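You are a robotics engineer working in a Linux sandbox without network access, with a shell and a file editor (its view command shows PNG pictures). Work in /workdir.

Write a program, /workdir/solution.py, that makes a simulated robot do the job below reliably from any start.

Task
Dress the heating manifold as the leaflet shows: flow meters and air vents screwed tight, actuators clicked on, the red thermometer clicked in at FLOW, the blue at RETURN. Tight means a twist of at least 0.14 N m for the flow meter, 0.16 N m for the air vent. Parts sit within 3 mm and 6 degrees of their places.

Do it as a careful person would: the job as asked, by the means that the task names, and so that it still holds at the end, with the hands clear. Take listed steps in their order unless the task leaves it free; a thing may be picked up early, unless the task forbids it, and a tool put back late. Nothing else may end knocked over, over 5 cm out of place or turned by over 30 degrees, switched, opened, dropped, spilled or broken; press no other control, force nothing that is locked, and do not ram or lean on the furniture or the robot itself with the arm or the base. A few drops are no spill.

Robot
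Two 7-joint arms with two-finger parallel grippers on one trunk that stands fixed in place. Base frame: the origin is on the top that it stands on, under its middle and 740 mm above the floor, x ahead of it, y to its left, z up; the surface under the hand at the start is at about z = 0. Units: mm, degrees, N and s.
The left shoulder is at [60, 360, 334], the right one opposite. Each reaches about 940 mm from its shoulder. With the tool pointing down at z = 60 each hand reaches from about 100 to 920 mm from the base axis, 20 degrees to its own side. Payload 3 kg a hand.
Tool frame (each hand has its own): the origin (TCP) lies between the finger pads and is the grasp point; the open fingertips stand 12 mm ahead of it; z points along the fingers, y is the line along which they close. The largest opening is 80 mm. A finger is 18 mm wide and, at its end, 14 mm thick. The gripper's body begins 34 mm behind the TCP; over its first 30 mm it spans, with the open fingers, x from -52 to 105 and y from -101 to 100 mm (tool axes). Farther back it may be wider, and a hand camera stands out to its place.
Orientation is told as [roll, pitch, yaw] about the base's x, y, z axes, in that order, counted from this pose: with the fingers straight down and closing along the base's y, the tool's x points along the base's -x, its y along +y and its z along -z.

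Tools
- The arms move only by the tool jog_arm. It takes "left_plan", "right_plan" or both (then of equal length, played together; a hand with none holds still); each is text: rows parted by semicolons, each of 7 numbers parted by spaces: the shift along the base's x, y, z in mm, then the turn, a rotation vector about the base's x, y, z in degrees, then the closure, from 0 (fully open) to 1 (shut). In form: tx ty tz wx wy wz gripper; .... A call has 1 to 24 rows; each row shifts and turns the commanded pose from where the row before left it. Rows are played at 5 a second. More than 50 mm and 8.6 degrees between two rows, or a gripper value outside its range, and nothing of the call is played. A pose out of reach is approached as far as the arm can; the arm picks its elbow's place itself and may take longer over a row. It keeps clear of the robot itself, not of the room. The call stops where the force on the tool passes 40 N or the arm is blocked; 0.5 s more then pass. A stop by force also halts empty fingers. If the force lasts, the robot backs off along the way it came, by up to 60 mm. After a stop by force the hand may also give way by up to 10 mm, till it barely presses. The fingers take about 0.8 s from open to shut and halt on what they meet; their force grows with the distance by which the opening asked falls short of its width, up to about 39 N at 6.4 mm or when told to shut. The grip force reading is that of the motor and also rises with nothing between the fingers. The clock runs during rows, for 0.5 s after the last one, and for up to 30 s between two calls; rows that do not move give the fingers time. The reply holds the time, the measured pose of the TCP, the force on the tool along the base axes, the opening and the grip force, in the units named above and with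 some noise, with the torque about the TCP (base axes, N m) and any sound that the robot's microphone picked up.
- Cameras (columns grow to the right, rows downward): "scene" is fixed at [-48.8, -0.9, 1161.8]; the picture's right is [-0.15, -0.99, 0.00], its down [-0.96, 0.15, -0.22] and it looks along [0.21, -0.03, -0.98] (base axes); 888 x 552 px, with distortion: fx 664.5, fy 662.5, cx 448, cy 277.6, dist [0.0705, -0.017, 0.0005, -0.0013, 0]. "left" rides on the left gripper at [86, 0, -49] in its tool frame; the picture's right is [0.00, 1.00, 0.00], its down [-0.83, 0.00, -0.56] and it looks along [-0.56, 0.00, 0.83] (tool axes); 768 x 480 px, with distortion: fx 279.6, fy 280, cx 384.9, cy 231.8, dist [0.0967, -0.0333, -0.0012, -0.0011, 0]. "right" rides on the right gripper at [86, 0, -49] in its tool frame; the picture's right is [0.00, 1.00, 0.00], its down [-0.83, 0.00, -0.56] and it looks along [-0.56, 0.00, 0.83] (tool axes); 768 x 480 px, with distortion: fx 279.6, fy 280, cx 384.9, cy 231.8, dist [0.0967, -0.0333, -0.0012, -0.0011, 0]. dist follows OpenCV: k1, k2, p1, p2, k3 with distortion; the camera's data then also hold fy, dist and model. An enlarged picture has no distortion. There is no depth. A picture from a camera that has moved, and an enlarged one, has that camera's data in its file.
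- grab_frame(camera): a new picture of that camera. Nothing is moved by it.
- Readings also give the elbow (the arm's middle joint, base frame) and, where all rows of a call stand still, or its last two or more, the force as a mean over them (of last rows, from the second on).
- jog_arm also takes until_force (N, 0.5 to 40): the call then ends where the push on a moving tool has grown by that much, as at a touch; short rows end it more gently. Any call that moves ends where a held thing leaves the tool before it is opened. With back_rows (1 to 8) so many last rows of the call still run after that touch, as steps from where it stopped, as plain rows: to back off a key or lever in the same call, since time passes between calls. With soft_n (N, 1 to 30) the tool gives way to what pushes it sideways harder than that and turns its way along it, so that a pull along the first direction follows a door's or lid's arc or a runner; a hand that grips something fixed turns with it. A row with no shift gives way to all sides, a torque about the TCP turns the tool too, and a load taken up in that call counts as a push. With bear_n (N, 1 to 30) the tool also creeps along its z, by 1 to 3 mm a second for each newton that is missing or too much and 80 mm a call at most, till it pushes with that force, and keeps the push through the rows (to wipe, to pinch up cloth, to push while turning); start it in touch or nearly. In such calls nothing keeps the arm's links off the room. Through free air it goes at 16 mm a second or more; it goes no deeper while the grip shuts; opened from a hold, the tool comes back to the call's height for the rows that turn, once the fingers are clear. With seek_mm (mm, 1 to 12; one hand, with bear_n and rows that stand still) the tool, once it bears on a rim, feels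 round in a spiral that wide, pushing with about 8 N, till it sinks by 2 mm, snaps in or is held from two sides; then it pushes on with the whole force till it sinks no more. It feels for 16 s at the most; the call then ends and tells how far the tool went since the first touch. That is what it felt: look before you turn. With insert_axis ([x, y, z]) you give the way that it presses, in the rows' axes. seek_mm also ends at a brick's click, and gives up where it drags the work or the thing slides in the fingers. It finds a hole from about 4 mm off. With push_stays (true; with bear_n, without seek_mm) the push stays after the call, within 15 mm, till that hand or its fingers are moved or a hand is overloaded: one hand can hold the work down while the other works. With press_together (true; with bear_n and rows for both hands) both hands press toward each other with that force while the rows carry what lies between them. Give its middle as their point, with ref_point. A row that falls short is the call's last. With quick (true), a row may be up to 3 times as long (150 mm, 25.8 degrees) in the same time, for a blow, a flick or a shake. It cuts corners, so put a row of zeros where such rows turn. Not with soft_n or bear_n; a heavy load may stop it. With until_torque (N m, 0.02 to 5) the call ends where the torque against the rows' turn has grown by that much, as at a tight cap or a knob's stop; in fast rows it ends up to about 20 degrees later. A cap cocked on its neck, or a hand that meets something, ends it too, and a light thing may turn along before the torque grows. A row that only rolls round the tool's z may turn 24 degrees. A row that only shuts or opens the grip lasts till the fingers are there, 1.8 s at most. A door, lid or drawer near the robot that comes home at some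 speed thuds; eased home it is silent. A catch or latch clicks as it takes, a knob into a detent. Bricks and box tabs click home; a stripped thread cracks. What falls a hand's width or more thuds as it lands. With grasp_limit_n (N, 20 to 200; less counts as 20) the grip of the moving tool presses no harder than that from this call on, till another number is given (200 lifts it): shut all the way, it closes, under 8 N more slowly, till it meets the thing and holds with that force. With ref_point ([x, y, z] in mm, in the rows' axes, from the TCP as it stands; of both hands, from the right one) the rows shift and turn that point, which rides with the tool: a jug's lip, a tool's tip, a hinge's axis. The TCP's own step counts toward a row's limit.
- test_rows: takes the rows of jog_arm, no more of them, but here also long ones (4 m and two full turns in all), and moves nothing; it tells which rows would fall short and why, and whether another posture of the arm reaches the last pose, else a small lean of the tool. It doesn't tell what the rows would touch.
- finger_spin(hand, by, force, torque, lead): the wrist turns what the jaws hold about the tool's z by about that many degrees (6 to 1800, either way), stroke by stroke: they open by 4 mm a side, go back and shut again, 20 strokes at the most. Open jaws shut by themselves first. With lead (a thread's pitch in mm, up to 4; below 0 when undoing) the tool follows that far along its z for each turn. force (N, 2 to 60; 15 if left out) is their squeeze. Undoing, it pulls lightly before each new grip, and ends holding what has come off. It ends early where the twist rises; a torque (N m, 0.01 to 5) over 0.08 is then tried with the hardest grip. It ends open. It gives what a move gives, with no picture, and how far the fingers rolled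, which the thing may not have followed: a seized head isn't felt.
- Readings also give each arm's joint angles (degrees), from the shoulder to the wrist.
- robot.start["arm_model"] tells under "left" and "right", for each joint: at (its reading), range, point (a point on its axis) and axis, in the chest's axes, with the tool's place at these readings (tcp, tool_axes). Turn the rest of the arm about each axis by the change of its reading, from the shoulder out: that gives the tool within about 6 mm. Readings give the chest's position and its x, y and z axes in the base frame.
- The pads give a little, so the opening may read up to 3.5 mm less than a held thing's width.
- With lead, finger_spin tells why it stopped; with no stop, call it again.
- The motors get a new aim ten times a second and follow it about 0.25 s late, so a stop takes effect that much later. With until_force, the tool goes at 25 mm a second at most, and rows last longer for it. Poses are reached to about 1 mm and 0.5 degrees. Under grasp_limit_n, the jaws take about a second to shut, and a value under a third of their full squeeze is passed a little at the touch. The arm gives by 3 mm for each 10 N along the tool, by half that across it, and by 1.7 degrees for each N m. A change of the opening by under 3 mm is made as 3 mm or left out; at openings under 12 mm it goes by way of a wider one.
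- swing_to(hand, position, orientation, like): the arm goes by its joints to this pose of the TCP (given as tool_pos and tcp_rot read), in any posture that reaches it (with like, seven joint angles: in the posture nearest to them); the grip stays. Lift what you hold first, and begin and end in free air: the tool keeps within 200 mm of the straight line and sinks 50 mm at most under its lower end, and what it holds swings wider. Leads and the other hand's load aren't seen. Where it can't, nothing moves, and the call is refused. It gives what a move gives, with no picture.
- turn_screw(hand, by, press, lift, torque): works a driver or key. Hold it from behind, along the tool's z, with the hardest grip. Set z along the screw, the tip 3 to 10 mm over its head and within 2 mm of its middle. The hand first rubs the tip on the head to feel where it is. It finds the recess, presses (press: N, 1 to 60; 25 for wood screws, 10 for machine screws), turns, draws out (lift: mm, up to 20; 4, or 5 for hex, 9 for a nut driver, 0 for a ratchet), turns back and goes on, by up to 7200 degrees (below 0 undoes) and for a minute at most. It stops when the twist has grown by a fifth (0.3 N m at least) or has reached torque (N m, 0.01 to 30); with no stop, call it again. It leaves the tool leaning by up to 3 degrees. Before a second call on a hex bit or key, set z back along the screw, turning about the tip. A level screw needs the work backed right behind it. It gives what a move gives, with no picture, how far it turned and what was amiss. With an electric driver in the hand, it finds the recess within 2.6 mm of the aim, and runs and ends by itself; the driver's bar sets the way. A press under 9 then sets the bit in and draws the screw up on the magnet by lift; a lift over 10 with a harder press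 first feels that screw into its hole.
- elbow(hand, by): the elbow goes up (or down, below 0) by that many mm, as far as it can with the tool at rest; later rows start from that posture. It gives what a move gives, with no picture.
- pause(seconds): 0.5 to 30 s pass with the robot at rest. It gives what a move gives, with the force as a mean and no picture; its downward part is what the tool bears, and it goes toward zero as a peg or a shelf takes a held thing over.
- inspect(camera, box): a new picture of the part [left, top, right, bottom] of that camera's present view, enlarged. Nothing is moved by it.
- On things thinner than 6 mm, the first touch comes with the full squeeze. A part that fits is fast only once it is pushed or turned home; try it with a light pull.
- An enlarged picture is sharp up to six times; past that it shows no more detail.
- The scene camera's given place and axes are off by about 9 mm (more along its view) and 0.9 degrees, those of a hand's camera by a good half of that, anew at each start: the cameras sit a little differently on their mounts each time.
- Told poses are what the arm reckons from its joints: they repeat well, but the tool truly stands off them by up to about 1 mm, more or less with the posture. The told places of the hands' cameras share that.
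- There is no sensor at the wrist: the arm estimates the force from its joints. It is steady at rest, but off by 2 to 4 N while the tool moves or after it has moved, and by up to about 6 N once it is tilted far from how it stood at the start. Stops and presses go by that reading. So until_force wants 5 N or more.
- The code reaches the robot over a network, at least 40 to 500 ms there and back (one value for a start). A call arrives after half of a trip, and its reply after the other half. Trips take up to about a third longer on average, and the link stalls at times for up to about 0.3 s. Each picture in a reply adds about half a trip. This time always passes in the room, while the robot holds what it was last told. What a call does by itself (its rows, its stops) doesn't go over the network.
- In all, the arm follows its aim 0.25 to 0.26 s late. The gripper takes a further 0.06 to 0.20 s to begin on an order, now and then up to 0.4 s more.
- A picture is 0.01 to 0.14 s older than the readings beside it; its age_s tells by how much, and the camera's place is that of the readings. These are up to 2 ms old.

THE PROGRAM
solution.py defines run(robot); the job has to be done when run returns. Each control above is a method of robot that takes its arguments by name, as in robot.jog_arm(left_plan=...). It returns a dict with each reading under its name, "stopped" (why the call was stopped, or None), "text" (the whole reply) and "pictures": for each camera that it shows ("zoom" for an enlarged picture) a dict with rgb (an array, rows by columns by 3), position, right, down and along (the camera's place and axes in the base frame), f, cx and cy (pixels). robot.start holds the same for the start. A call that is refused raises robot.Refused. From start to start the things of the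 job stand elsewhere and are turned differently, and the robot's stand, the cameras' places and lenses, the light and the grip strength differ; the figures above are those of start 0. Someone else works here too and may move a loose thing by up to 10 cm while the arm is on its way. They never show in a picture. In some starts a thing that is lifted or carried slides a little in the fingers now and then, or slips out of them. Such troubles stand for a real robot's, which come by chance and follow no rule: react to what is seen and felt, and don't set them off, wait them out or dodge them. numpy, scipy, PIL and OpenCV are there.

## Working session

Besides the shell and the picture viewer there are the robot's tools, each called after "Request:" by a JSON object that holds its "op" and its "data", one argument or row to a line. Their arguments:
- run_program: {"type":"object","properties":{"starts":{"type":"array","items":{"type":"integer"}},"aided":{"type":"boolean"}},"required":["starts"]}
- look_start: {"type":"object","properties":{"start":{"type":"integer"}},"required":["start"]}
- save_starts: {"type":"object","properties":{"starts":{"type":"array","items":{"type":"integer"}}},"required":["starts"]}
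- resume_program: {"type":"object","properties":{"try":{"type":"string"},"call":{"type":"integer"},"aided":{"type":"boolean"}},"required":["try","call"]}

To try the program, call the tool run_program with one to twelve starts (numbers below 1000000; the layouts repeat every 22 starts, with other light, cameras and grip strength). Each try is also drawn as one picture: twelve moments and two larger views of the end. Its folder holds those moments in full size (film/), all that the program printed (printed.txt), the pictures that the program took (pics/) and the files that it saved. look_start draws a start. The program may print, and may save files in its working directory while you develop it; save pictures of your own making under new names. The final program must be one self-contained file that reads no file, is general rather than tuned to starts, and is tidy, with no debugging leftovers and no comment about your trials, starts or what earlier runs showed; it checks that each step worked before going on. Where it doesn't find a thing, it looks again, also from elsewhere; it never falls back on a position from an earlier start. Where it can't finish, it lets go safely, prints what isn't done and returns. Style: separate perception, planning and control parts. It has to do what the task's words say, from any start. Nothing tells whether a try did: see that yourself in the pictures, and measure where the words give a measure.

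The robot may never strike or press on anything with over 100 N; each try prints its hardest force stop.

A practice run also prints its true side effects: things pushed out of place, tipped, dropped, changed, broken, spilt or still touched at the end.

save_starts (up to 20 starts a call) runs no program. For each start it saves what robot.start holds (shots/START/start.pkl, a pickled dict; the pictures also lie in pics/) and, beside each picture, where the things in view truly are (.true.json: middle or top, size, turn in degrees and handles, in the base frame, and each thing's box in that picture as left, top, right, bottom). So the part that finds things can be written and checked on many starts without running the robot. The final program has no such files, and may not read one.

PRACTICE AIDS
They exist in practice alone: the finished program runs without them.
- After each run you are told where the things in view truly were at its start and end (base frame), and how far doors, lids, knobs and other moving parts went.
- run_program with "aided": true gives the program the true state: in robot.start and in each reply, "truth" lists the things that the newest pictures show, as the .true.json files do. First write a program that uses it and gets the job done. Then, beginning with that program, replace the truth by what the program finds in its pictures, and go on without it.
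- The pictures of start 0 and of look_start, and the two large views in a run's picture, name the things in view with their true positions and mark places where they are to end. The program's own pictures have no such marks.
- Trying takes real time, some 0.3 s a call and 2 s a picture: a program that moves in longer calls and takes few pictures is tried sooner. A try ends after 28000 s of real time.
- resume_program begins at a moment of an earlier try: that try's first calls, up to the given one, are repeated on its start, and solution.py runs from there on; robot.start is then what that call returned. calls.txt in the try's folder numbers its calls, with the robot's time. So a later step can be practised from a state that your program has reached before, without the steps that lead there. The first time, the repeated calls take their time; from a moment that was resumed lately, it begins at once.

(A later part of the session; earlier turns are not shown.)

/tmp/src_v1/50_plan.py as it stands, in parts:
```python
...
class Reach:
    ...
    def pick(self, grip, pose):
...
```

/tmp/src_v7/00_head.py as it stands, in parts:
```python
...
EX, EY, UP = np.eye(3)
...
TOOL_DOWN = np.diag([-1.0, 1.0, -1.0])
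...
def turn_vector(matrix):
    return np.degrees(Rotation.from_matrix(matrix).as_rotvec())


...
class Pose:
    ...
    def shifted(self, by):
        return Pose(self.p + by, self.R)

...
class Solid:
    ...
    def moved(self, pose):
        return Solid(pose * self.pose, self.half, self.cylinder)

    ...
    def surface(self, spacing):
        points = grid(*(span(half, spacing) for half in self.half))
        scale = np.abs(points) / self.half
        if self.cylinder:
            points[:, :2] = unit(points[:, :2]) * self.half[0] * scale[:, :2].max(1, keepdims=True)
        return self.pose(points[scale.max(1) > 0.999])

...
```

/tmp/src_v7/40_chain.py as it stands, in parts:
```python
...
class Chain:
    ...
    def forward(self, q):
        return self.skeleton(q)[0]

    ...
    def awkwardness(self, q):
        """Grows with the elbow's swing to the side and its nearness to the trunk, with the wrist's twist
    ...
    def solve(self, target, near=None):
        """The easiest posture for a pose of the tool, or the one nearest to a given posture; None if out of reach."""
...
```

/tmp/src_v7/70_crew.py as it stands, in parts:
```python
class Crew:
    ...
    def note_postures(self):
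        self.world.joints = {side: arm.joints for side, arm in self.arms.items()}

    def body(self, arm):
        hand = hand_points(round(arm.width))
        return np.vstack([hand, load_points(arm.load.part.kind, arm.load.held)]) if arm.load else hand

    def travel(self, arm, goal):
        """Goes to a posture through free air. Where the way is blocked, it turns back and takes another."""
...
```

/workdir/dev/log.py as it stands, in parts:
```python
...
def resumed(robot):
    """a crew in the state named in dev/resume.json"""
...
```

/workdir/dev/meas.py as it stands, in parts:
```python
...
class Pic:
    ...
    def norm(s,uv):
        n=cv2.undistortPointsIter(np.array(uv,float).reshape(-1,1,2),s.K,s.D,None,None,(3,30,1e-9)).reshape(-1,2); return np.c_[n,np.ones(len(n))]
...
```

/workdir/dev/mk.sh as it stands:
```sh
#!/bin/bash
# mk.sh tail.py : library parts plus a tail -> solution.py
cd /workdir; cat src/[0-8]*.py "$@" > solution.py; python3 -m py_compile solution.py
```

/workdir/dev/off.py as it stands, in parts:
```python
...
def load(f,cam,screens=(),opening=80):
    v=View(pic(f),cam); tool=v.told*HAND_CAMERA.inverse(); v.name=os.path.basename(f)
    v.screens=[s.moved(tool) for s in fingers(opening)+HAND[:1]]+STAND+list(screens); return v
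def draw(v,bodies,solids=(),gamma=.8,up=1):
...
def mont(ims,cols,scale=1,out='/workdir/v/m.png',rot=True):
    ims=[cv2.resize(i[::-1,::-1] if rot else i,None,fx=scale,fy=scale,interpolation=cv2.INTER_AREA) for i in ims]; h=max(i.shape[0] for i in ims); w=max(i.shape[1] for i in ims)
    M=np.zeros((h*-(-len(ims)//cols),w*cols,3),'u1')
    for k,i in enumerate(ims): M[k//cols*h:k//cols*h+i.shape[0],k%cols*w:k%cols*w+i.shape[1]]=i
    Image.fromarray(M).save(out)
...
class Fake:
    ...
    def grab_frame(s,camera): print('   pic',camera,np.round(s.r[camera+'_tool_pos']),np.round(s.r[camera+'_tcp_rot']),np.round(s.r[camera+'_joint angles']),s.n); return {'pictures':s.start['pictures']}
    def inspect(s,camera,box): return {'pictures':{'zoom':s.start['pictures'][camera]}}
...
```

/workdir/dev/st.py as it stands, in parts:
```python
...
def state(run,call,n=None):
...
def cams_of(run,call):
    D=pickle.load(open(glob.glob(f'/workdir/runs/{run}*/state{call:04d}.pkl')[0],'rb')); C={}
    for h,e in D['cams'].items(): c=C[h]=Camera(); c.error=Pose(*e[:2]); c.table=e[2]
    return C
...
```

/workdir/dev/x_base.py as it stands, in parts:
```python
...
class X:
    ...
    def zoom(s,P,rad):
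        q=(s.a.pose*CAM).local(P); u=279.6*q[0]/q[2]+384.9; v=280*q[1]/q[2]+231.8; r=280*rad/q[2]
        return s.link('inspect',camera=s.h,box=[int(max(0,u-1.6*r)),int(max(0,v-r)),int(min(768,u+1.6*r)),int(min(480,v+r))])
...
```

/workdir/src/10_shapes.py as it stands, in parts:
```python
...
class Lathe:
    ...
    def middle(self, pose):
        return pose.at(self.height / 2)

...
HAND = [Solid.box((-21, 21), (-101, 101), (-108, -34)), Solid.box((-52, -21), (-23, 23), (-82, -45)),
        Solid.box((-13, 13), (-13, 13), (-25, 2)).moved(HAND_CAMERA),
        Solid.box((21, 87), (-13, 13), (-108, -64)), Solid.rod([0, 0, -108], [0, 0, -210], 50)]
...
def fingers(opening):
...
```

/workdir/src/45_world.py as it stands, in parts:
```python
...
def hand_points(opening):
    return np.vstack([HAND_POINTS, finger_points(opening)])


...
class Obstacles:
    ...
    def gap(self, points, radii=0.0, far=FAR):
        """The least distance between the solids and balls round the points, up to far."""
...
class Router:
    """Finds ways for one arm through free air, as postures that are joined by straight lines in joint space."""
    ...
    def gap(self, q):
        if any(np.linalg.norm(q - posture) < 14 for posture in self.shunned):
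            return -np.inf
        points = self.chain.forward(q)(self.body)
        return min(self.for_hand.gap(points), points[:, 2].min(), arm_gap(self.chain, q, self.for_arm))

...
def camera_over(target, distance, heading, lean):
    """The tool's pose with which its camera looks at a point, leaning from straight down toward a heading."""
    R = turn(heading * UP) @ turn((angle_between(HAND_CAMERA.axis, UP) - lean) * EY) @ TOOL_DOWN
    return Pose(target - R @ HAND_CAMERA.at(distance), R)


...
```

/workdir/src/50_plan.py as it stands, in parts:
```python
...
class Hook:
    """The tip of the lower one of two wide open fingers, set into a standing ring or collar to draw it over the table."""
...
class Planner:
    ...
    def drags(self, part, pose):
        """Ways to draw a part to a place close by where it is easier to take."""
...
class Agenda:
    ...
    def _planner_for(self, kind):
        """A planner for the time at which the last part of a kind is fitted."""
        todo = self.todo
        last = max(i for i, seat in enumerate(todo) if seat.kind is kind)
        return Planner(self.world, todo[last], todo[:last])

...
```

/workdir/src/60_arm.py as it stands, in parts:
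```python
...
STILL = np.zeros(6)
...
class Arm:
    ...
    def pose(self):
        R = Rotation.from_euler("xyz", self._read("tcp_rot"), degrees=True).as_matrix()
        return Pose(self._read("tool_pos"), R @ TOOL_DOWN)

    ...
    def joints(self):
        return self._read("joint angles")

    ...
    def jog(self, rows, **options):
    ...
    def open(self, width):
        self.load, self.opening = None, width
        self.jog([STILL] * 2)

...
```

```bash
cd /workdir && export OMP_NUM_THREADS=1 OPENBLAS_NUM_THREADS=1; ls runs/052_start70 | head -40; ls runs/052_start70/film; dev/L 037_start48 50 72 230; dev/L 035_start26 50 100 200
```

```text
calls.txt
film
film.png
log.txt
o0058_resting.jpg
o0068_held.jpg
o0073_resting.jpg
o0079_resting.jpg
o0086_resting.jpg
o0093_resting.jpg
o0105_resting.jpg
o0117_resting.jpg
o0125_held.jpg
o0126_guide.jpg
o0159_fitted.jpg
o0164_resting.jpg
o0174_held.jpg
o0175_guide.jpg
o0208_fitted.jpg
o0215_resting.jpg
o0227_held.jpg
o0232_resting.jpg
o0239_resting.jpg
o0248_held.jpg
o0249_guide.jpg
o0282_fitted.jpg
o0288_resting.jpg
o0297_held.jpg
o0302_resting.jpg
o0309_resting.jpg
o0318_held.jpg
o0319_guide.jpg
o0352_fitted.jpg
o0358_resting.jpg
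o0365_held.jpg
o0366_guide.jpg
o0399_fitted.jpg
o0404_resting.jpg
o0412_held.jpg
o0413_guide.jpg
00_0s.png
01_37s.png
02_91s.png
03_138s.png
04_227s.png
05_356s.png
06_561s.png
07_740s.png
08_1140s.png
09_1607s.png
10_1782s.png
11_2051s.png
[50] RECOUNT gone [] new 20 missing [] cpu 66
[50] MOVE adapter ring ^ left hook [ 181.1 -341.1    5.5] tilt 0 -> [ 233.  -371.1    5.5] cost 3.3 2.0 cpu 75
[51]   swing_to r  t=83 [ 385.4 -331.6  915.7] F [ 2.8 -0.3  1. ] w 80.0 q7 -90.1 T 0.08 
[52]   jog_arm l  t=84 [385.4 388.4 915.2] F [0.3 3.  1.5] w 80.0 q7 -89.1 T 0.08 
[53]   swing_to l  t=86 [607.4  22.4 663.7] F [-1.8  2.3 -0.1] w 80.0 q7 -87.8 T 0.15 
[54]   swing_to l  t=88 [ 495.5 -258.4  390.9] F [-0.7  1.3 -0.4] w 80.0 q7 -85.9 T 0.15 
[55] TROUBLE swing_to was refused: it found no way there; nothing moved
[55]   swing_to l  t=89 [ 365.7 -346.6  241.7] F [-0.9  0.5 -0.4] w 80.0 q7 -86.2 T 0.16 
[56] TROUBLE swing_to was refused: it found no way there; nothing moved
[56]   swing_to l  t=90 [ 289.3 -370.7  166.7] F [-2.2  1.8  0.5] w 80.0 q7 -84.7 T 0.19 
[57] TROUBLE swing_to was refused: it found no way there; nothing moved
[57]   jog_arm l  t=92 [ 206.8 -379.4   91.9] F [-2.2  2.7  0.4] w 80.0 q7 -80.3 T 0.14 
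[58]   jog_arm l  t=93 [ 206.8 -379.3   91.9] F [-2.1  2.8  0.2] w 80.0 q7 -80.3 T 0.12 
[59]   locate_resting adapter ring d=[ 0.5 -0.3  0. ] ang=0.0 s=0.81
[60]   jog_arm l  t=95 [ 206.9 -379.2   84. ] F [-1.1  1.3 -0.7] w 80.0 q7 -80.4 T 0.08 
[61] * jog_arm l {'until_force': 8} t=98 [ 207.  -380.2   25.3] F [-0.5 -0.6  1. ] w 80.0 q7 -81.5 T -0.11 
[62]   jog_arm l  t=99 [ 206.9 -380.1   25.9] F [-1.3  2.7 -1. ] w 80.0 q7 -81.5 T 0.11 
[63] * jog_arm l {'until_force': 20} t=102 [ 258.8 -410.    26.9] F [-1.1  0.4  0. ] w 80.0 q7 -84.1 T 0.07 
[64]   jog_arm l  t=103 [ 258.8 -410.3   91.7] F [-2.5  0.8 -1.3] w 80.0 q7 -82.5 T 0.12 
[65]   locate_resting adapter ring d=[-0.5  2.7 -0. ] ang=0.0 s=0.83
[65] MOVE flow meter 1 left h44 t0 s0 r0 [362.7 108.6  28. ] tilt 0 -> [375.9 -65.8  94.5] cost 0.0 0.1 cpu 77
[66]   jog_arm l  t=107 [ 258.7 -410.3   91.5] F [-2.4  0.8 -1.2] w 30.6 q7 -82.5 T 0.12 
[67]   swing_to l  t=108 [ 257.8 -410.2  199.1] F [-1.1 -0.9 -1.3] w 30.6 q7 -80.0 T 0.06 
[68]   swing_to l  t=110 [ 332.7 -284.2  164.2] F [-1.3  1.1 -1.9] w 30.6 q7 -79.2 T 0.02 
[69]   swing_to l  t=111 [ 386.6 -108.1  135.8] F [-0.5  2.2 -0.5] w 30.6 q7 -79.6 T 0.09 
[70]   swing_to l  t=113 [372.   83.1 112.6] F [ 0.8  0.7 -1.6] w 30.6 q7 -80.1 T 0.06 
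[71]   swing_to l  t=114 [362.7 108.8 108.8] F [-1.7  0.2  1.1] w 30.6 q7 -80.2 T 0.1 
[72]   jog_arm l  t=115 [362.4 108.7 108.9] F [-0.3  0.3 -0.4] w 30.6 q7 -80.0 T 0.11 
[50] RECOUNT gone [] new 20 missing [] cpu 53
[50] MOVE adapter ring ^ left hook [ 181.6 -341.1    5.5] tilt 0 -> [ 259.5 -386.1    5.5] cost 3.8 1.6 cpu 59
[51]   swing_to r  t=99 [ 385.7 -332.1  915.6] F [-1.   0.1  2.4] w 80.0 q7 -90.1 T -0.35 
[52]   jog_arm l  t=100 [385.8 388.7 915.1] F [-0.5 -1.   3.2] w 77.0 q7 -89.1 T -0.17 
[53]   swing_to l  t=103 [595.5  23.4 690.5] F [-0.3 -1.2 -1.3] w 77.0 q7 -30.4 T -0.2 
[54]   swing_to l  t=105 [ 488.7 -266.9  422.2] F [ 1.4 -0.2 -2.7] w 77.0 q7 13.5 T -0.49 
[55]   swing_to l  t=107 [ 220.7 -375.3  101.1] F [ 1.7  1.  -1.3] w 77.0 q7 56.4 T -0.46 
[56]   jog_arm l  t=108 [ 221.2 -375.2  101.5] F [ 1.8  1.1 -1.3] w 77.0 q7 56.3 T -0.46 
[57]   locate_resting adapter ring d=[-1.4  1.9  0. ] ang=0.0 s=0.89
[58]   jog_arm l  t=110 [ 219.4 -373.8   93.6] F [ 1.5  1.1 -1.4] w 77.0 q7 55.1 T -0.34 
[59] * jog_arm l {'until_force': 8} t=113 [ 219.6 -373.7   49.6] F [ 0.7  2.1 -1.5] w 77.0 q7 50.4 T -0.22 left hand out of reach, approached as far as the arm can: row 2 (row 2: the arm would meet th
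[59] TROUBLE the fingers met something on their way to the adapter ring
[60]   jog_arm l  t=114 [ 219.7 -373.5  101.2] F [ 0.7  0.7 -1.9] w 77.0 q7 56.3 T -0.3 
[61]   swing_to l  t=116 [ 426.7 -193.5  268.9] F [ 0.7  1.2 -1.6] w 77.0 q7 34.5 T -0.29 
[62]   swing_to l  t=118 [435.5 294.  382.5] F [0.3 0.2 0. ] w 77.0 q7 -0.1 T -0.12 
[63]   swing_to l  t=121 [ 256.4 -316.8  163.2] F [-0.4  0.9  0. ] w 77.0 q7 -50.2 T -0.14 
[64]   jog_arm l  t=122 [ 256.5 -316.8  163.1] F [-0.3  0.9  0. ] w 77.0 q7 -50.1 T -0.15 
[66]   swing_to l  t=124 [ 256.5 -316.8  163.2] F [-0.4  1.  -0.1] w 77.0 q7 -50.1 T -0.14 
[67]   jog_arm l  t=125 [ 256.5 -316.8  163.2] F [-0.4  0.9  0. ] w 77.0 q7 -50.1 T -0.14 
[68] RECOUNT gone [] new [] missing [] cpu 60
[68] MOVE adapter ring ^ left h9.5 t15 s0 r0 [ 231.3 -421.5    5.5] tilt 0 -> [480.  250.    5.5] cost 0.4 0.1 cpu 69
[69]   jog_arm l  t=136 [ 256.5 -316.8  163.2] F [-0.4  0.8  0.1] w 47.0 q7 -50.1 T -0.14 
[70]   swing_to l  t=139 [434.5 294.3 382.1] F [0.4 0.7 0.6] w 47.0 q7 0.1 T -0.09 
[71]   swing_to l  t=142 [ 458.  -241.1  238.7] F [-0.3  1.6 -0.4] w 47.0 q7 65.7 T -0.14 
[72]   swing_to l  t=143 [ 267.2 -407.   102.1] F [0.2 1.5 0.4] w 47.0 q7 93.4 T -0.19 
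[73] TROUBLE swing_to was refused: it found no way there; nothing moved
[73]   jog_arm l  t=145 [ 233.  -420.4   80.2] F [-0.1  1.6 -0.6] w 47.0 q7 98.3 T -0.1 
[74]   jog_arm l  t=147 [ 232.7 -420.6   80.6] F [ 0.   1.4 -0.5] w 47.0 q7 98.2 T -0.07 
[75]   locate_resting adapter ring d=[-0.9  1.8  0. ] ang=0.0 s=0.80
[76]   jog_arm l  t=148 [ 231.9 -418.9   72.6] F [-0.4  1.2 -1.1] w 47.0 q7 98.0 T -0.1 
[77] * jog_arm l {'until_force': 14} t=152 [ 232.  -418.6   15.3] F [ 0.1  2.1 -0.6] w 47.0 q7 97.3 T -0.12 
[78] * jog_arm l {'grasp_limit_n': 200} t=154 [ 232.2 -418.6   15.4] F [ 0.1  2.  -0.5] w 31.4 q7 97.3 T -0.12 
[79]   jog_arm l  t=155 [ 232.  -418.8   80.4] F [ 1.3  0.2 -0.9] w 31.4 q7 98.2 T -0.27 
[80]   swing_to l  t=157 [ 434.2 -279.4  154.6] F [0.4 1.5 0.1] w 31.4 q7 74.5 T -0.2 
[81]   swing_to l  t=159 [540.8 -34.1 221.8] F [ 0.3  1.3 -1.2] w 31.4 q7 44.4 T -0.17 
[82]   swing_to l  t=161 [481.4 250.2 200.1] F [ 0.4  1.  -0.3] w 31.4 q7 10.6 T -0.2 
[83]   swing_to l  t=164 [481.4 249.9  80.1] F [ 0.6  1.2 -0.2] w 31.4 q7 9.1 T -0.23 
[84]   jog_arm l  t=165 [481.4 250.   80.6] F [0.4 1.6 0.1] w 31.4 q7 9.1 T -0.19 
[85]   locate_held d=[0.7 0.3 0.7] ang=[-0.  -0.3 -0. ] s=0.80
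[86]   jog_arm l  t=167 [481.8 249.9  41.2] F [ 0.9  0.6 -0.4] w 31.4 q7 8.5 T -0.13 
[87] * jog_arm l {'until_force': 12} t=169 [482.7 249.7  16.1] F [0.  0.6 0.7] w 31.4 q7 8.2 T -0.36 
[88]   jog_arm l  t=171 [482.7 249.7  16. ] F [-0.2  0.6 -0.4] w 47.4 q7 8.2 T -0.35 
[89]   jog_arm l  t=172 [482.5 249.2  81. ] F [ 0.7  1.8 -0.6] w 47.4 q7 9.2 T -0.08 
[90]   locate_resting adapter ring d=[-0.   0.1  0. ] ang=0.0 s=0.76
[90] MOVE adapter ring ^ left hook [ 180.2 -339.2    5.5] tilt 0 -> [ 180.2 -399.2    5.5] cost 1.5 1.7 cpu 77
[91]   jog_arm l  t=182 [482.5 249.2  81. ] F [ 0.7  2.  -0.4] w 80.0 q7 9.2 T -0.07 
[92]   swing_to l  t=184 [482.7 249.6 200.5] F [0.1 0.8 0.6] w 80.0 q7 10.7 T -0.1 
[93]   swing_to l  t=187 [ 417.7 -201.5  146.7] F [ 1.2  1.7 -3.6] w 80.0 q7 40.2 T -0.17 
[94]   swing_to l  t=189 [ 209.2 -387.6   91. ] F [ 1.   2.7 -2.3] w 80.0 q7 56.5 T -0.17 
[95]   jog_arm l  t=190 [ 208.6 -388.4   91.9] F [ 0.6  2.2 -2.6] w 80.0 q7 56.3 T -0.2 
[96]   locate_resting adapter ring d=[ 0.1 -0.   0. ] ang=0.0 s=0.73
[97]   jog_arm l  t=192 [ 209.  -388.5   83.9] F [ 1.4  2.3 -1.9] w 80.0 q7 55.9 T -0.27 
[98] * jog_arm l {'until_force': 8} t=196 [ 208.8 -388.8   28.2] F [1.7 1.8 0. ] w 80.0 q7 53.6 T -0.33 
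[99] * jog_arm l {'until_force': 20} t=199 [ 208.8 -447.9   26.6] F [ 1.2  3.4 -2.1] w 80.0 q7 66.3 T -0.28 
[100]   jog_arm l  t=201 [ 208.8 -448.5   92. ] F [ 0.9  2.5 -2.9] w 80.0 q7 67.4 T -0.2 
```

```bash
cd /workdir && cat dev/jm.py; sed -n 70,110p runs/052_start70/calls.txt; cat dev/off.py
```

```text
import sys,glob,cv2,numpy as np
d=glob.glob('/workdir/runs/'+sys.argv[1]+'*')[0]; fs=sorted(glob.glob(d+'/o*.jpg'))
if len(sys.argv)>2: fs=[f for f in fs if any((a.isdigit() and int(f.split('/o')[-1][:4])==int(a)) or (not a.isdigit() and '-' not in a and a in f.split('/')[-1]) or ('-' in a and int(a.split('-')[0])<=int(f.split('/o')[-1][:4])<=int(a.split('-')[1])) for a in sys.argv[2:])]
fs=fs[:24]; cols=min(len(fs),4 if len(fs)<=12 else 6); w=min(500,1560//cols); h=w*480//600; M=np.zeros((h*-(-len(fs)//cols),w*cols,3),'u1')
for k,f in enumerate(fs):
    i=cv2.resize(cv2.imread(f)[:,84:684],(w,h),interpolation=cv2.INTER_AREA); cv2.putText(i,f.split('/')[-1][1:-4],(2,12),0,.45,(255,255,0),1); M[k//cols*h:k//cols*h+h,k%cols*w:k%cols*w+w]=i
cv2.imwrite('/workdir/v/m.png',M)
70 116.1 s jog_arm
71 117.4 s jog_arm
72 118.8 s jog_arm
73 119.0 s inspect
74 129.6 s jog_arm
75 130.8 s swing_to
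76 133.4 s swing_to
77 134.9 s swing_to
78 135.9 s jog_arm
79 136.1 s inspect
80 138.1 s jog_arm
81 140.9 s jog_arm
82 142.2 s jog_arm
83 151.7 s jog_arm
84 152.6 s swing_to
85 153.6 s jog_arm
86 153.8 s inspect
87 155.1 s jog_arm
88 157.9 s jog_arm
89 159.2 s jog_arm
90 168.5 s jog_arm
91 169.3 s swing_to
92 170.4 s jog_arm
93 170.5 s inspect
94 171.8 s jog_arm
95 174.7 s jog_arm
96 175.9 s jog_arm
97 186.5 s swing_to
98 190.0 s swing_to
99 191.0 s swing_to
100 192.0 s jog_arm
101 194.4 s swing_to
102 196.8 s swing_to
103 198.3 s swing_to
104 199.4 s jog_arm
105 199.5 s inspect
106 200.8 s jog_arm
107 203.8 s jog_arm
108 205.1 s jog_arm
109 215.4 s jog_arm
110 217.2 s swing_to
"""offline helpers"""
import glob,json,os,pickle,time,sys
from PIL import Image
exec(''.join(open(f).read() for f in sorted(glob.glob(os.environ.get('SRC','/workdir/src')+'/[0-8]*.py'))))
np.set_printoptions(precision=2,suppress=True,linewidth=170)
def pic(f):
    j=json.load(open(f[:-4]+'.json')); j['rgb']=np.array(Image.open(f).convert('RGB')); return j
def load(f,cam,screens=(),opening=80):
    v=View(pic(f),cam); tool=v.told*HAND_CAMERA.inverse(); v.name=os.path.basename(f)
    v.screens=[s.moved(tool) for s in fingers(opening)+HAND[:1]]+STAND+list(screens); return v
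def draw(v,bodies,solids=(),gamma=.8,up=1):
    im=(255*(v.rgb/255.)**gamma).astype('u1'); im=cv2.resize(im,None,fx=up,fy=up,interpolation=cv2.INTER_CUBIC)
    def dots(P,col):
        px,seen=v.look(P)
        for u in (px[seen]+.5)*up-.5: cv2.circle(im,(int(u[0]*16),int(u[1]*16)),10,col,-1,cv2.LINE_AA,4)
    for shape,pose in bodies: dots(shape.edges(pose,v.pose.p,max(1,3/up/v.scale(pose.p)))[0],(0,255,0))
    for s in solids:
        P=s.surface(4); L=np.abs(s.pose.local(P))/s.half
        dots(P[(((L>.999).sum(1)>=2) if not s.cylinder else (L[:,2]>.999)&(np.hypot(L[:,0],L[:,1])>.99))&(P[:,2]>-1)],(255,0,255))
    return im
def mont(ims,cols,scale=1,out='/workdir/v/m.png',rot=True):
    ims=[cv2.resize(i[::-1,::-1] if rot else i,None,fx=scale,fy=scale,interpolation=cv2.INTER_AREA) for i in ims]; h=max(i.shape[0] for i in ims); w=max(i.shape[1] for i in ims)
    M=np.zeros((h*-(-len(ims)//cols),w*cols,3),'u1')
    for k,i in enumerate(ims): M[k//cols*h:k//cols*h+i.shape[0],k%cols*w:k%cols*w+i.shape[1]]=i
    Image.fromarray(M).save(out)
def start(n): return pickle.load(open(f'/workdir/shots/{n}/start.pkl','rb'))
class Fake:
    """kinematic stand-in for the robot"""
    class Refused(Exception): pass
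    def __init__(s,n):
        s.start=start(n); s.r={k:v for k,v in s.start.items() if k not in('pictures','arm_model')}; s.n=0
        s.ch={h:Chain(s.start['arm_model'][h],Pose(s.start['chest position'],np.transpose(s.start['chest axes']))) for h in HANDS}
    def swing_to(s,hand,position,orientation,like):
        s.n+=1; s.r=dict(s.r); s.r.update({hand+'_tool_pos':position,hand+'_tcp_rot':orientation,hand+'_joint angles':like}); return s.r
    def jog_arm(s,**k): return s.r
    def grab_frame(s,camera): print('   pic',camera,np.round(s.r[camera+'_tool_pos']),np.round(s.r[camera+'_tcp_rot']),np.round(s.r[camera+'_joint angles']),s.n); return {'pictures':s.start['pictures']}
    def inspect(s,camera,box): return {'pictures':{'zoom':s.start['pictures'][camera]}}
def survey_of(d):
    """calibrated views of a survey run"""
    cams={h:Camera() for h in HANDS}; W=[];Z=[]; last=None
    for f in sorted(glob.glob(d+'/pics/*.png')):
        k=f[:-4].split('_')[-1]
        if '/000_' in f or k=='scene': continue
        if k=='zoom': Z.append(load(f,cams[last]))
        else: last=k; W.append(load(f,cams[k]))
    Z=Z[:-1]
    for h in HANDS: learn_table(cams[h],[v for v in W if v.camera is cams[h]])
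    m0=find_manifold(W); ms={h:calibrate(c,[v for v in W+Z if v.camera is c],m0) for h,c in cams.items()}
    for h in HANDS: cams[h].m=ms[h]
    a,b=ms.values(); m=Manifold(Pose((a.pose.p+b.pose.p)/2,turn(UP*(heading_of(a.pose.R[:,0]+b.pose.R[:,0])))))
    for v in W+Z: v.screens+=m.solids; v.__dict__.pop('depth',None)
    lf=find_leaflet(W,m)
    for v in W+Z: v.screens.append(Leaflet.SHEET.moved(lf)); v.__dict__.pop('depth',None)
    return W,Z,m,lf,cams,pickle.load(open(d+'/truth.pkl','rb'))
def cached(d):
    f='/tmp/cache_'+os.path.basename(d)+'.pkl'
    if not os.path.exists(f):
        W,Z,m,lf,cams,T=survey_of(d); pickle.dump(([(v.name,[h for h in HANDS if cams[h] is v.camera][0]) for v in W+Z],len(W),(m.pose.p,m.pose.R),(lf.p,lf.R),{h:(c.error.p,c.error.R,c.table) for h,c in cams.items()},T),open(f,'wb'))
    names,n,m,lf,cs,T=pickle.load(open(f,'rb')); m=Manifold(Pose(*m)); lf=Pose(*lf); cams={h:Camera() for h in HANDS}
    for h,c in cams.items(): c.error=Pose(*cs[h][:2]); c.table=cs[h][2]
    V=[load(d+'/pics/'+k,cams[h],m.solids+[Leaflet.SHEET.moved(lf)]) for k,h in names]
    return V[:n],V[n:],m,lf,cams,T
SURVEYS=sorted(glob.glob('/workdir/runs/019_*')+glob.glob('/workdir/runs/020_*'))
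def truth_error(kind,pose,T):
    c=[t for t in T if kind.name in t['name']]
    if not c: return None
    t=min(c,key=lambda t:np.linalg.norm(kind.middle(pose)-t['centre'])); d=kind.middle(pose)-t['centre']
    return d,angle_between(pose.axis,direction(t['yaw'],t['tilt']))
def found(d):
    return [([k for k in KINDS if k.name==n][0],Pose(p,R)) for n,p,R in pickle.load(open('/tmp/found_'+os.path.basename(d)+'.pkl','rb'))]
def crop(v,k,P,size=200,r=55,dots=True):
    c=k.middle(P); u=v.look(c[None])[0][0]; h=r*v.scale(c); up=size/2/h
    A=np.array([[up,0,size/2-up*u[0]],[0,up,size/2-up*u[1]]])
    im=cv2.warpAffine((255*(v.rgb/255.)**.8).astype('u1'),A,(size,size),flags=cv2.INTER_CUBIC)
    if dots:
        px,seen=v.look(k.edges(P,v.pose.p,r*8/size)[0])
        for w in px[seen]@A[:,:2].T+A[:,2]: cv2.circle(im,(int(w[0]*16),int(w[1]*16)),8,(0,255,0),-1,cv2.LINE_AA,4)
    return im
```

```bash
cd /workdir && export OMP_NUM_THREADS=1 OPENBLAS_NUM_THREADS=1; cat > /tmp/a.py <<'E'
exec(open('/workdir/dev/st.py').read())
for run,call in (('052_start70',73),('052_start70',96)):
    w,A=state(run,call)
    part=min(w.parts,key=lambda p:np.linalg.norm(p.middle[:2]-[181,-341]))
    t=time.time(); mv=min(A._planner_for(part.kind).drags(part,part.pose),key=lambda m:m.cost) if call==73 else None
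    if mv is None: break
    T=mv.pick.tool; print(time.time()-t,mv.side,T.p,T.R,mv.pick.joints)
    for name,S in zip(('body','side','cam','brk','wr'),HAND): 
        P=T(S.surface(3)); print(name,P[P[:,2].argmin()])
    for i,S in enumerate(fingers(80)):
        P=T(S.surface(1)); print(i,P[P[:,2].argmin()])
    for p in w.parts:
        if np.linalg.norm(p.middle-part.middle)<250: print(p.kind.name,p.middle)
print([(s.p.round(1),turn_vector(s.R@TOOL_DOWN.T).round()) for s in Hook().sets])
E
python /tmp/a.py; python dev/jm.py 052_start70 79 86 93 105
```

```text
8.384747505187988 left [ 215.41 -372.77   24.17] [[-0.63 -0.7  -0.35]
 [-0.53  0.71 -0.47]
 [ 0.57 -0.11 -0.81]] [65.75 47.71 12.34 90.99 45.91 27.12 76.12]
body [ 169.87 -274.24   28.19]
side [ 247.54 -307.9    28.22]
cam [ 178.71 -376.83  109.53]
brk [ 215.28 -344.44   86.65]
wr [ 277.57 -289.75   82.54]
0 [ 178.53 -334.79    3.  ]
1 [ 183.29 -323.65   16.69]
2 [ 183.26 -317.05   22.72]
3 [ 183.51 -308.74   28.88]
4 [ 244.81 -401.98   13.83]
5 [ 251.66 -392.97   27.86]
6 [ 254.43 -389.19   34.35]
7 [ 258.17 -384.42   41.07]
locking collar [ 164.09 -123.11    8.  ]
actuator [ 324.83 -393.12   20.5 ]
actuator [ 418.12 -390.08   20.5 ]
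adapter ring [ 180.91 -341.08    5.5 ]
actuator [ 289.63 -547.14   20.5 ]
[(array([-14.3, -36.7,  30.6]), array([-31., -29.,  -8.])), (array([-10.5, -42.7,  22.6]), array([-20., -30.,  -5.])), (array([ -5.7, -46.5,  13.4]), array([ -8., -30.,  -2.])), (array([-5.7, 46.5, 13.4]), array([  8., -30.,   2.])), (array([-10.5,  42.7,  22.6]), array([ 20., -30.,   5.])), (array([-14.3,  36.7,  30.6]), array([ 31., -29.,   8.])), (array([-11.2, -37.3,  33.5]), array([-32., -19.,  -6.])), (array([ -7.5, -41.6,  25.9]), array([-20., -20.,  -3.])), (array([ -4.6, -45.9,  15.9]), array([ -8., -20.,  -1.])), (array([-4.6, 45.9, 15.9]), array([  8., -20.,   1.])), (array([-7.5, 41.6, 25.9]), array([ 20., -20.,   3.])), (array([-11.2,  37.3,  33.5]), array([ 32., -19.,   6.])), (array([ -0. , -37.4,  33.3]), array([-32.,   0.,   0.])), (array([-0. , 37.4, 33.3]), array([32.,  0.,  0.])), (array([ 11.2, -37.3,  33.5]), array([-32.,  19.,   6.])), (array([  7.5, -41.6,  25.9]), array([-20.,  20.,   3.])), (array([  4.6, -45.9,  15.9]), array([-8., 20.,  1.])), (array([ 4.6, 45.9, 15.9]), array([ 8., 20., -1.])), (array([ 7.5, 41.6, 25.9]), array([20., 20., -3.])), (array([11.2, 37.3, 33.5]), array([32., 19., -6.])), (array([ 15.6, -37.1,  29.4]), array([-31.,  34.,  10.])), (array([ 11.2, -43. ,  21.8]), array([-19.,  35.,   6.])), (array([  6. , -46.5,  13.2]), array([-8., 35.,  2.])), (array([ 6. , 46.5, 13.2]), array([ 8., 35., -2.])), (array([11.2, 43. , 21.8]), array([19., 35., -6.])), (array([15.6, 37.1, 29.4]), array([ 31.,  34., -10.])), (array([ 19.3, -38.1,  25. ]), array([-30.,  47.,  13.])), (array([ 13.8, -43.3,  18.8]), array([-19.,  47.,   8.])), (array([  6.7, -46.7,  11.8]), array([-8., 48.,  3.])), (array([ 6.7, 46.7, 11.8]), array([ 8., 48., -3.])), (array([13.8, 43.3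, 18.8]), array([19., 47., -8.])), (array([19.3, 38.1, 25. ]), array([ 30.,  47., -13.]))]
```

View /workdir/v/m.png

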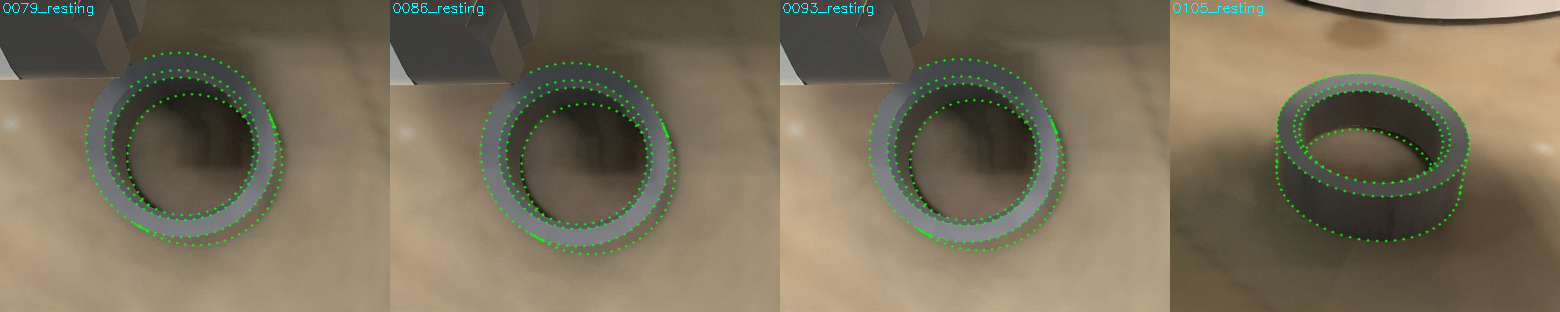

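View /workdir/runs/052_start70/film/03_138s.png

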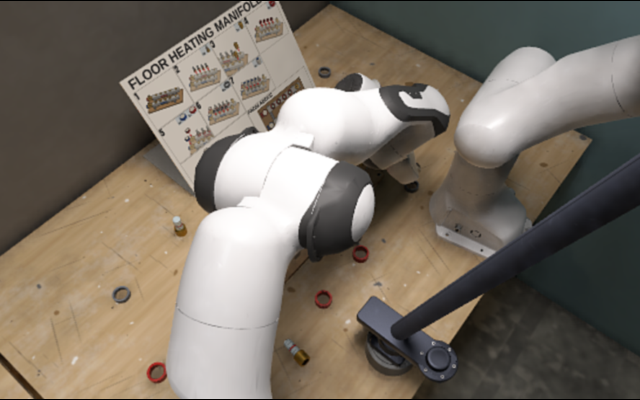

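```bash
cd /workdir && cat > dev/t_look.py <<'E'
def run(robot):
    c,seats=resumed(robot); a=c.arms['right']; l=c.arms['left']; w=c.world
    print(l.pose.p,l.pose.R,l.joints)
    for tgt,d,h,lean in (([260,-310,70],260,100,62),([260,-310,70],260,135,60),([260,-310,70],260,75,55)):
        tool=camera_over(np.array(tgt,float),d,h,lean); c.note_postures(); R=Router(w,'right',c.body(a)); q=R.chain.solve(tool)
        print(tool.p,q,None if q is None else R.gap(q))
        if q is None or R.gap(q)<5: continue
        try: c.travel(a,q)
        except Trouble as t: print(t); continue
        a.jog([STILL]); robot.grab_frame(camera='right'); robot.inspect(camera='right',box=[234,130,534,330])
    robot.grab_frame(camera='scene')
E
echo '{"start":70,"state":"052_start70/state0073.pkl","call":81}' > dev/resume.json; dev/mk.sh dev/log.py dev/t_look.py; cat > /tmp/a.py <<'E'
exec(open('/workdir/dev/st.py').read())
w,A=state('052_start70',73); w.joints['left']=np.array([65.75,47.71,12.34,90.99,45.91,27.12,74.]); w.joints['left']=w.chains['left'].solve(w.chains['left'].forward(w.joints['left']).shifted(-52*UP),w.joints['left'])
R=Router(w,'right',hand_points(80))
for d in (200,260,330,400):
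  for h in range(0,360,30):
    for lean in (45,60,75):
        tool=camera_over(np.array([260.,-310,70]),d,h,lean); q=R.chain.solve(tool)
        if q is not None and R.gap(q)>5: print(d,h,lean,tool.p,round(R.gap(q)),round(float(R.chain.awkwardness(q)),1))
E
python /tmp/a.py
```

```text
260 90 75 [ 260.   -464.02  156.4 ] 11 0.7
260 120 60 [ 323.21 -419.48  193.32] 8 0.2
260 120 75 [ 337.01 -443.39  156.4 ] 22 0.1
260 150 75 [ 393.39 -387.01  156.4 ] 24 0.1
330 90 45 [ 260.   -449.69  271.33] 29 2.8
330 90 60 [ 260.   -497.03  228.32] 60 0.6
330 120 45 [ 329.84 -430.97  271.33] 40 0.1
330 120 60 [ 353.52 -471.98  228.32] 60 0.1
330 120 75 [ 370.82 -501.94  174.51] 46 0.1
330 150 45 [ 380.97 -379.84  271.33] 6 0.0
330 150 60 [ 421.98 -403.52  228.32] 49 0.0
330 150 75 [ 451.94 -420.82  174.51] 52 0.1
330 180 45 [ 399.69 -310.    271.33] 15 0.0
330 180 60 [ 447.03 -310.    228.32] 17 0.0
330 210 45 [ 380.97 -240.16  271.33] 13 0.0
330 210 60 [ 421.98 -216.48  228.32] 14 0.0
330 210 75 [ 451.94 -199.18  174.51] 39 0.0
330 240 75 [ 370.82 -118.06  174.51] 26 0.2
400 90 45 [ 260.   -499.18  320.83] 47 0.1
400 90 60 [ 260.   -557.66  263.32] 22 0.1
400 120 45 [ 354.59 -473.84  320.83] 60 0.0
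400 120 60 [ 383.83 -524.48  263.32] 60 0.1
400 150 45 [ 423.84 -404.59  320.83] 60 0.0
400 150 60 [ 474.48 -433.83  263.32] 60 0.0
400 150 75 [ 510.5  -454.63  192.63] 32 0.0
400 180 45 [ 449.18 -310.    320.83] 60 0.0
400 180 60 [ 507.66 -310.    263.32] 39 0.0
400 210 45 [ 423.84 -215.41  320.83] 60 0.0
400 210 60 [ 474.48 -186.17  263.32] 60 0.0
400 240 60 [383.83 -95.52 263.32] 31 0.2
400 240 75 [404.63 -59.5  192.63] 54 0.1
```

```bash
cd /workdir && sed -i 's/for tgt,d,h,lean in .*/for tgt,d,h,lean in (([260,-310,70],260,120,75),([260,-310,70],260,150,75),([260,-310,70],330,210,75)):/' dev/t_look.py && dev/mk.sh dev/log.py dev/t_look.py
```

```text
(no output)
```

Request:
{"op": "resume_program", "data": {
  "try": "runs/052_start70",
  "call": 81
}}

```text
start 70: the program ran to its end; ended at 160 s after 25 calls; force stops 0; side effects: none; picture: runs/053_start70/film.png
truly, at the start (base frame, mm): locking collar middle [161.0, 6.0, 8.0], turned 3.0 degrees; adapter ring middle [231.0, -421.0, 6.0], turned -19.0 degrees; locking collar middle [336.0, 186.0, 8.0], turned 21.0 degrees; adapter ring middle [463.0, -316.0, 6.0], turned -49.0 degrees; adapter ring middle [567.0, -500.0, 6.0], turned -11.0 degrees; locking collar middle [165.0, -123.0, 8.0], turned -40.0 degrees; adapter ring middle [181.0, -341.0, 6.0], turned -76.0 degrees; flow meter middle [361.0, 110.0, 28.0], turned -102.0 degrees; valve actuator middle [325.0, -392.0, 21.0], turned 142.0 degrees; valve actuator middle [290.0, -547.0, 21.0], turned 30.0 degrees; flow meter middle [498.0, 76.0, 28.0], turned -121.0 degrees; valve actuator middle [418.0, -389.0, 21.0], turned -150.0 degrees; valve actuator middle [431.0, -516.0, 21.0], turned -72.0 degrees; air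 vent middle [477.0, -208.0, 27.0], turned -98.0 degrees; red thermometer middle [465.0, -93.0, 22.0], turned -90.0 degrees; air vent middle [465.0, -260.0, 27.0], turned -90.0 degrees
truly, at the end (base frame, mm): locking collar middle [161.0, 6.0, 8.0], turned 3.0 degrees; adapter ring middle [480.0, 250.0, 6.0], turned -49.0 degrees; locking collar middle [336.0, 186.0, 8.0], turned 21.0 degrees; adapter ring middle [463.0, -316.0, 6.0], turned -49.0 degrees; locking collar middle [307.0, 307.0, 8.0], turned -20.0 degrees; adapter ring middle [567.0, -500.0, 6.0], turned -11.0 degrees; locking collar middle [165.0, -123.0, 8.0], turned -40.0 degrees; adapter ring middle [181.0, -341.0, 6.0], turned -76.0 degrees; flow meter middle [361.0, 110.0, 28.0], turned -102.0 degrees; valve actuator middle [325.0, -392.0, 21.0], turned 142.0 degrees; flow meter middle [135.0, 120.0, 11.0], turned -8.0 degrees; valve actuator middle [290.0, -547.0, 21.0], turned 30.0 degrees; flow meter middle [498.0, 76.0, 28.0], turned -121.0 degrees; valve actuator middle [418.0, -389.0, 21.0], turned -150.0 degrees; valve actuator middle [431.0, -516.0, 21.0], turned -72.0 degrees; air vent middle [477.0, -208.0, 27.0], turned -98.0 degrees
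[ 214.8 -372.2   37.4] [[-0.6 -0.7 -0.3]
 [-0.5  0.7 -0.5]
 [ 0.6 -0.1 -0.8]] [64.8 54.2 14.2 88.  46.  23.8 73.4]
[ 337.  -443.4  156.4] [ -29.1   -3.7    0.6  152.6   21.5   68.8 -163.2] 22.126297487145195
[ 393.4 -387.   156.4] [ -11.8    5.     0.6  141.    12.6   73.7 -169.1] 25.44186142133151
[ 451.9 -199.2  174.5] [  23.9   16.5    0.2  120.5   -3.9   83.6 -184. ] 39.441737690574385
```

```bash
cd /workdir && ls runs/053_start70/pics | tail -16; cat > /tmp/a.py <<'E'
exec(open('/workdir/dev/st.py').read())
w,A=state('052_start70',73); C=cams_of('052_start70',73)
q=np.array([64.8,54.2,14.2,88.,46.,23.8,73.4]); T=w.chains['left'].forward(q); print(T.p)
fs=sorted(glob.glob('/workdir/runs/053_start70/pics/*zoom.png'))[-3:]
ims=[]
for f in fs:
    v=load(f,C['right']); v.screens=[]; ims.append(draw(v,[],[s.moved(T) for s in HAND+fingers(80)]))
mont(ims,2)
E
python /tmp/a.py
```

```text
112_right.json
112_right.png
113_zoom.json
113_zoom.png
116_right.json
116_right.png
117_zoom.json
117_zoom.png
123_right.json
123_right.png
124_zoom.json
124_zoom.png
125_scene.json
125_scene.png
[ 215.45 -372.19   37.52]
```

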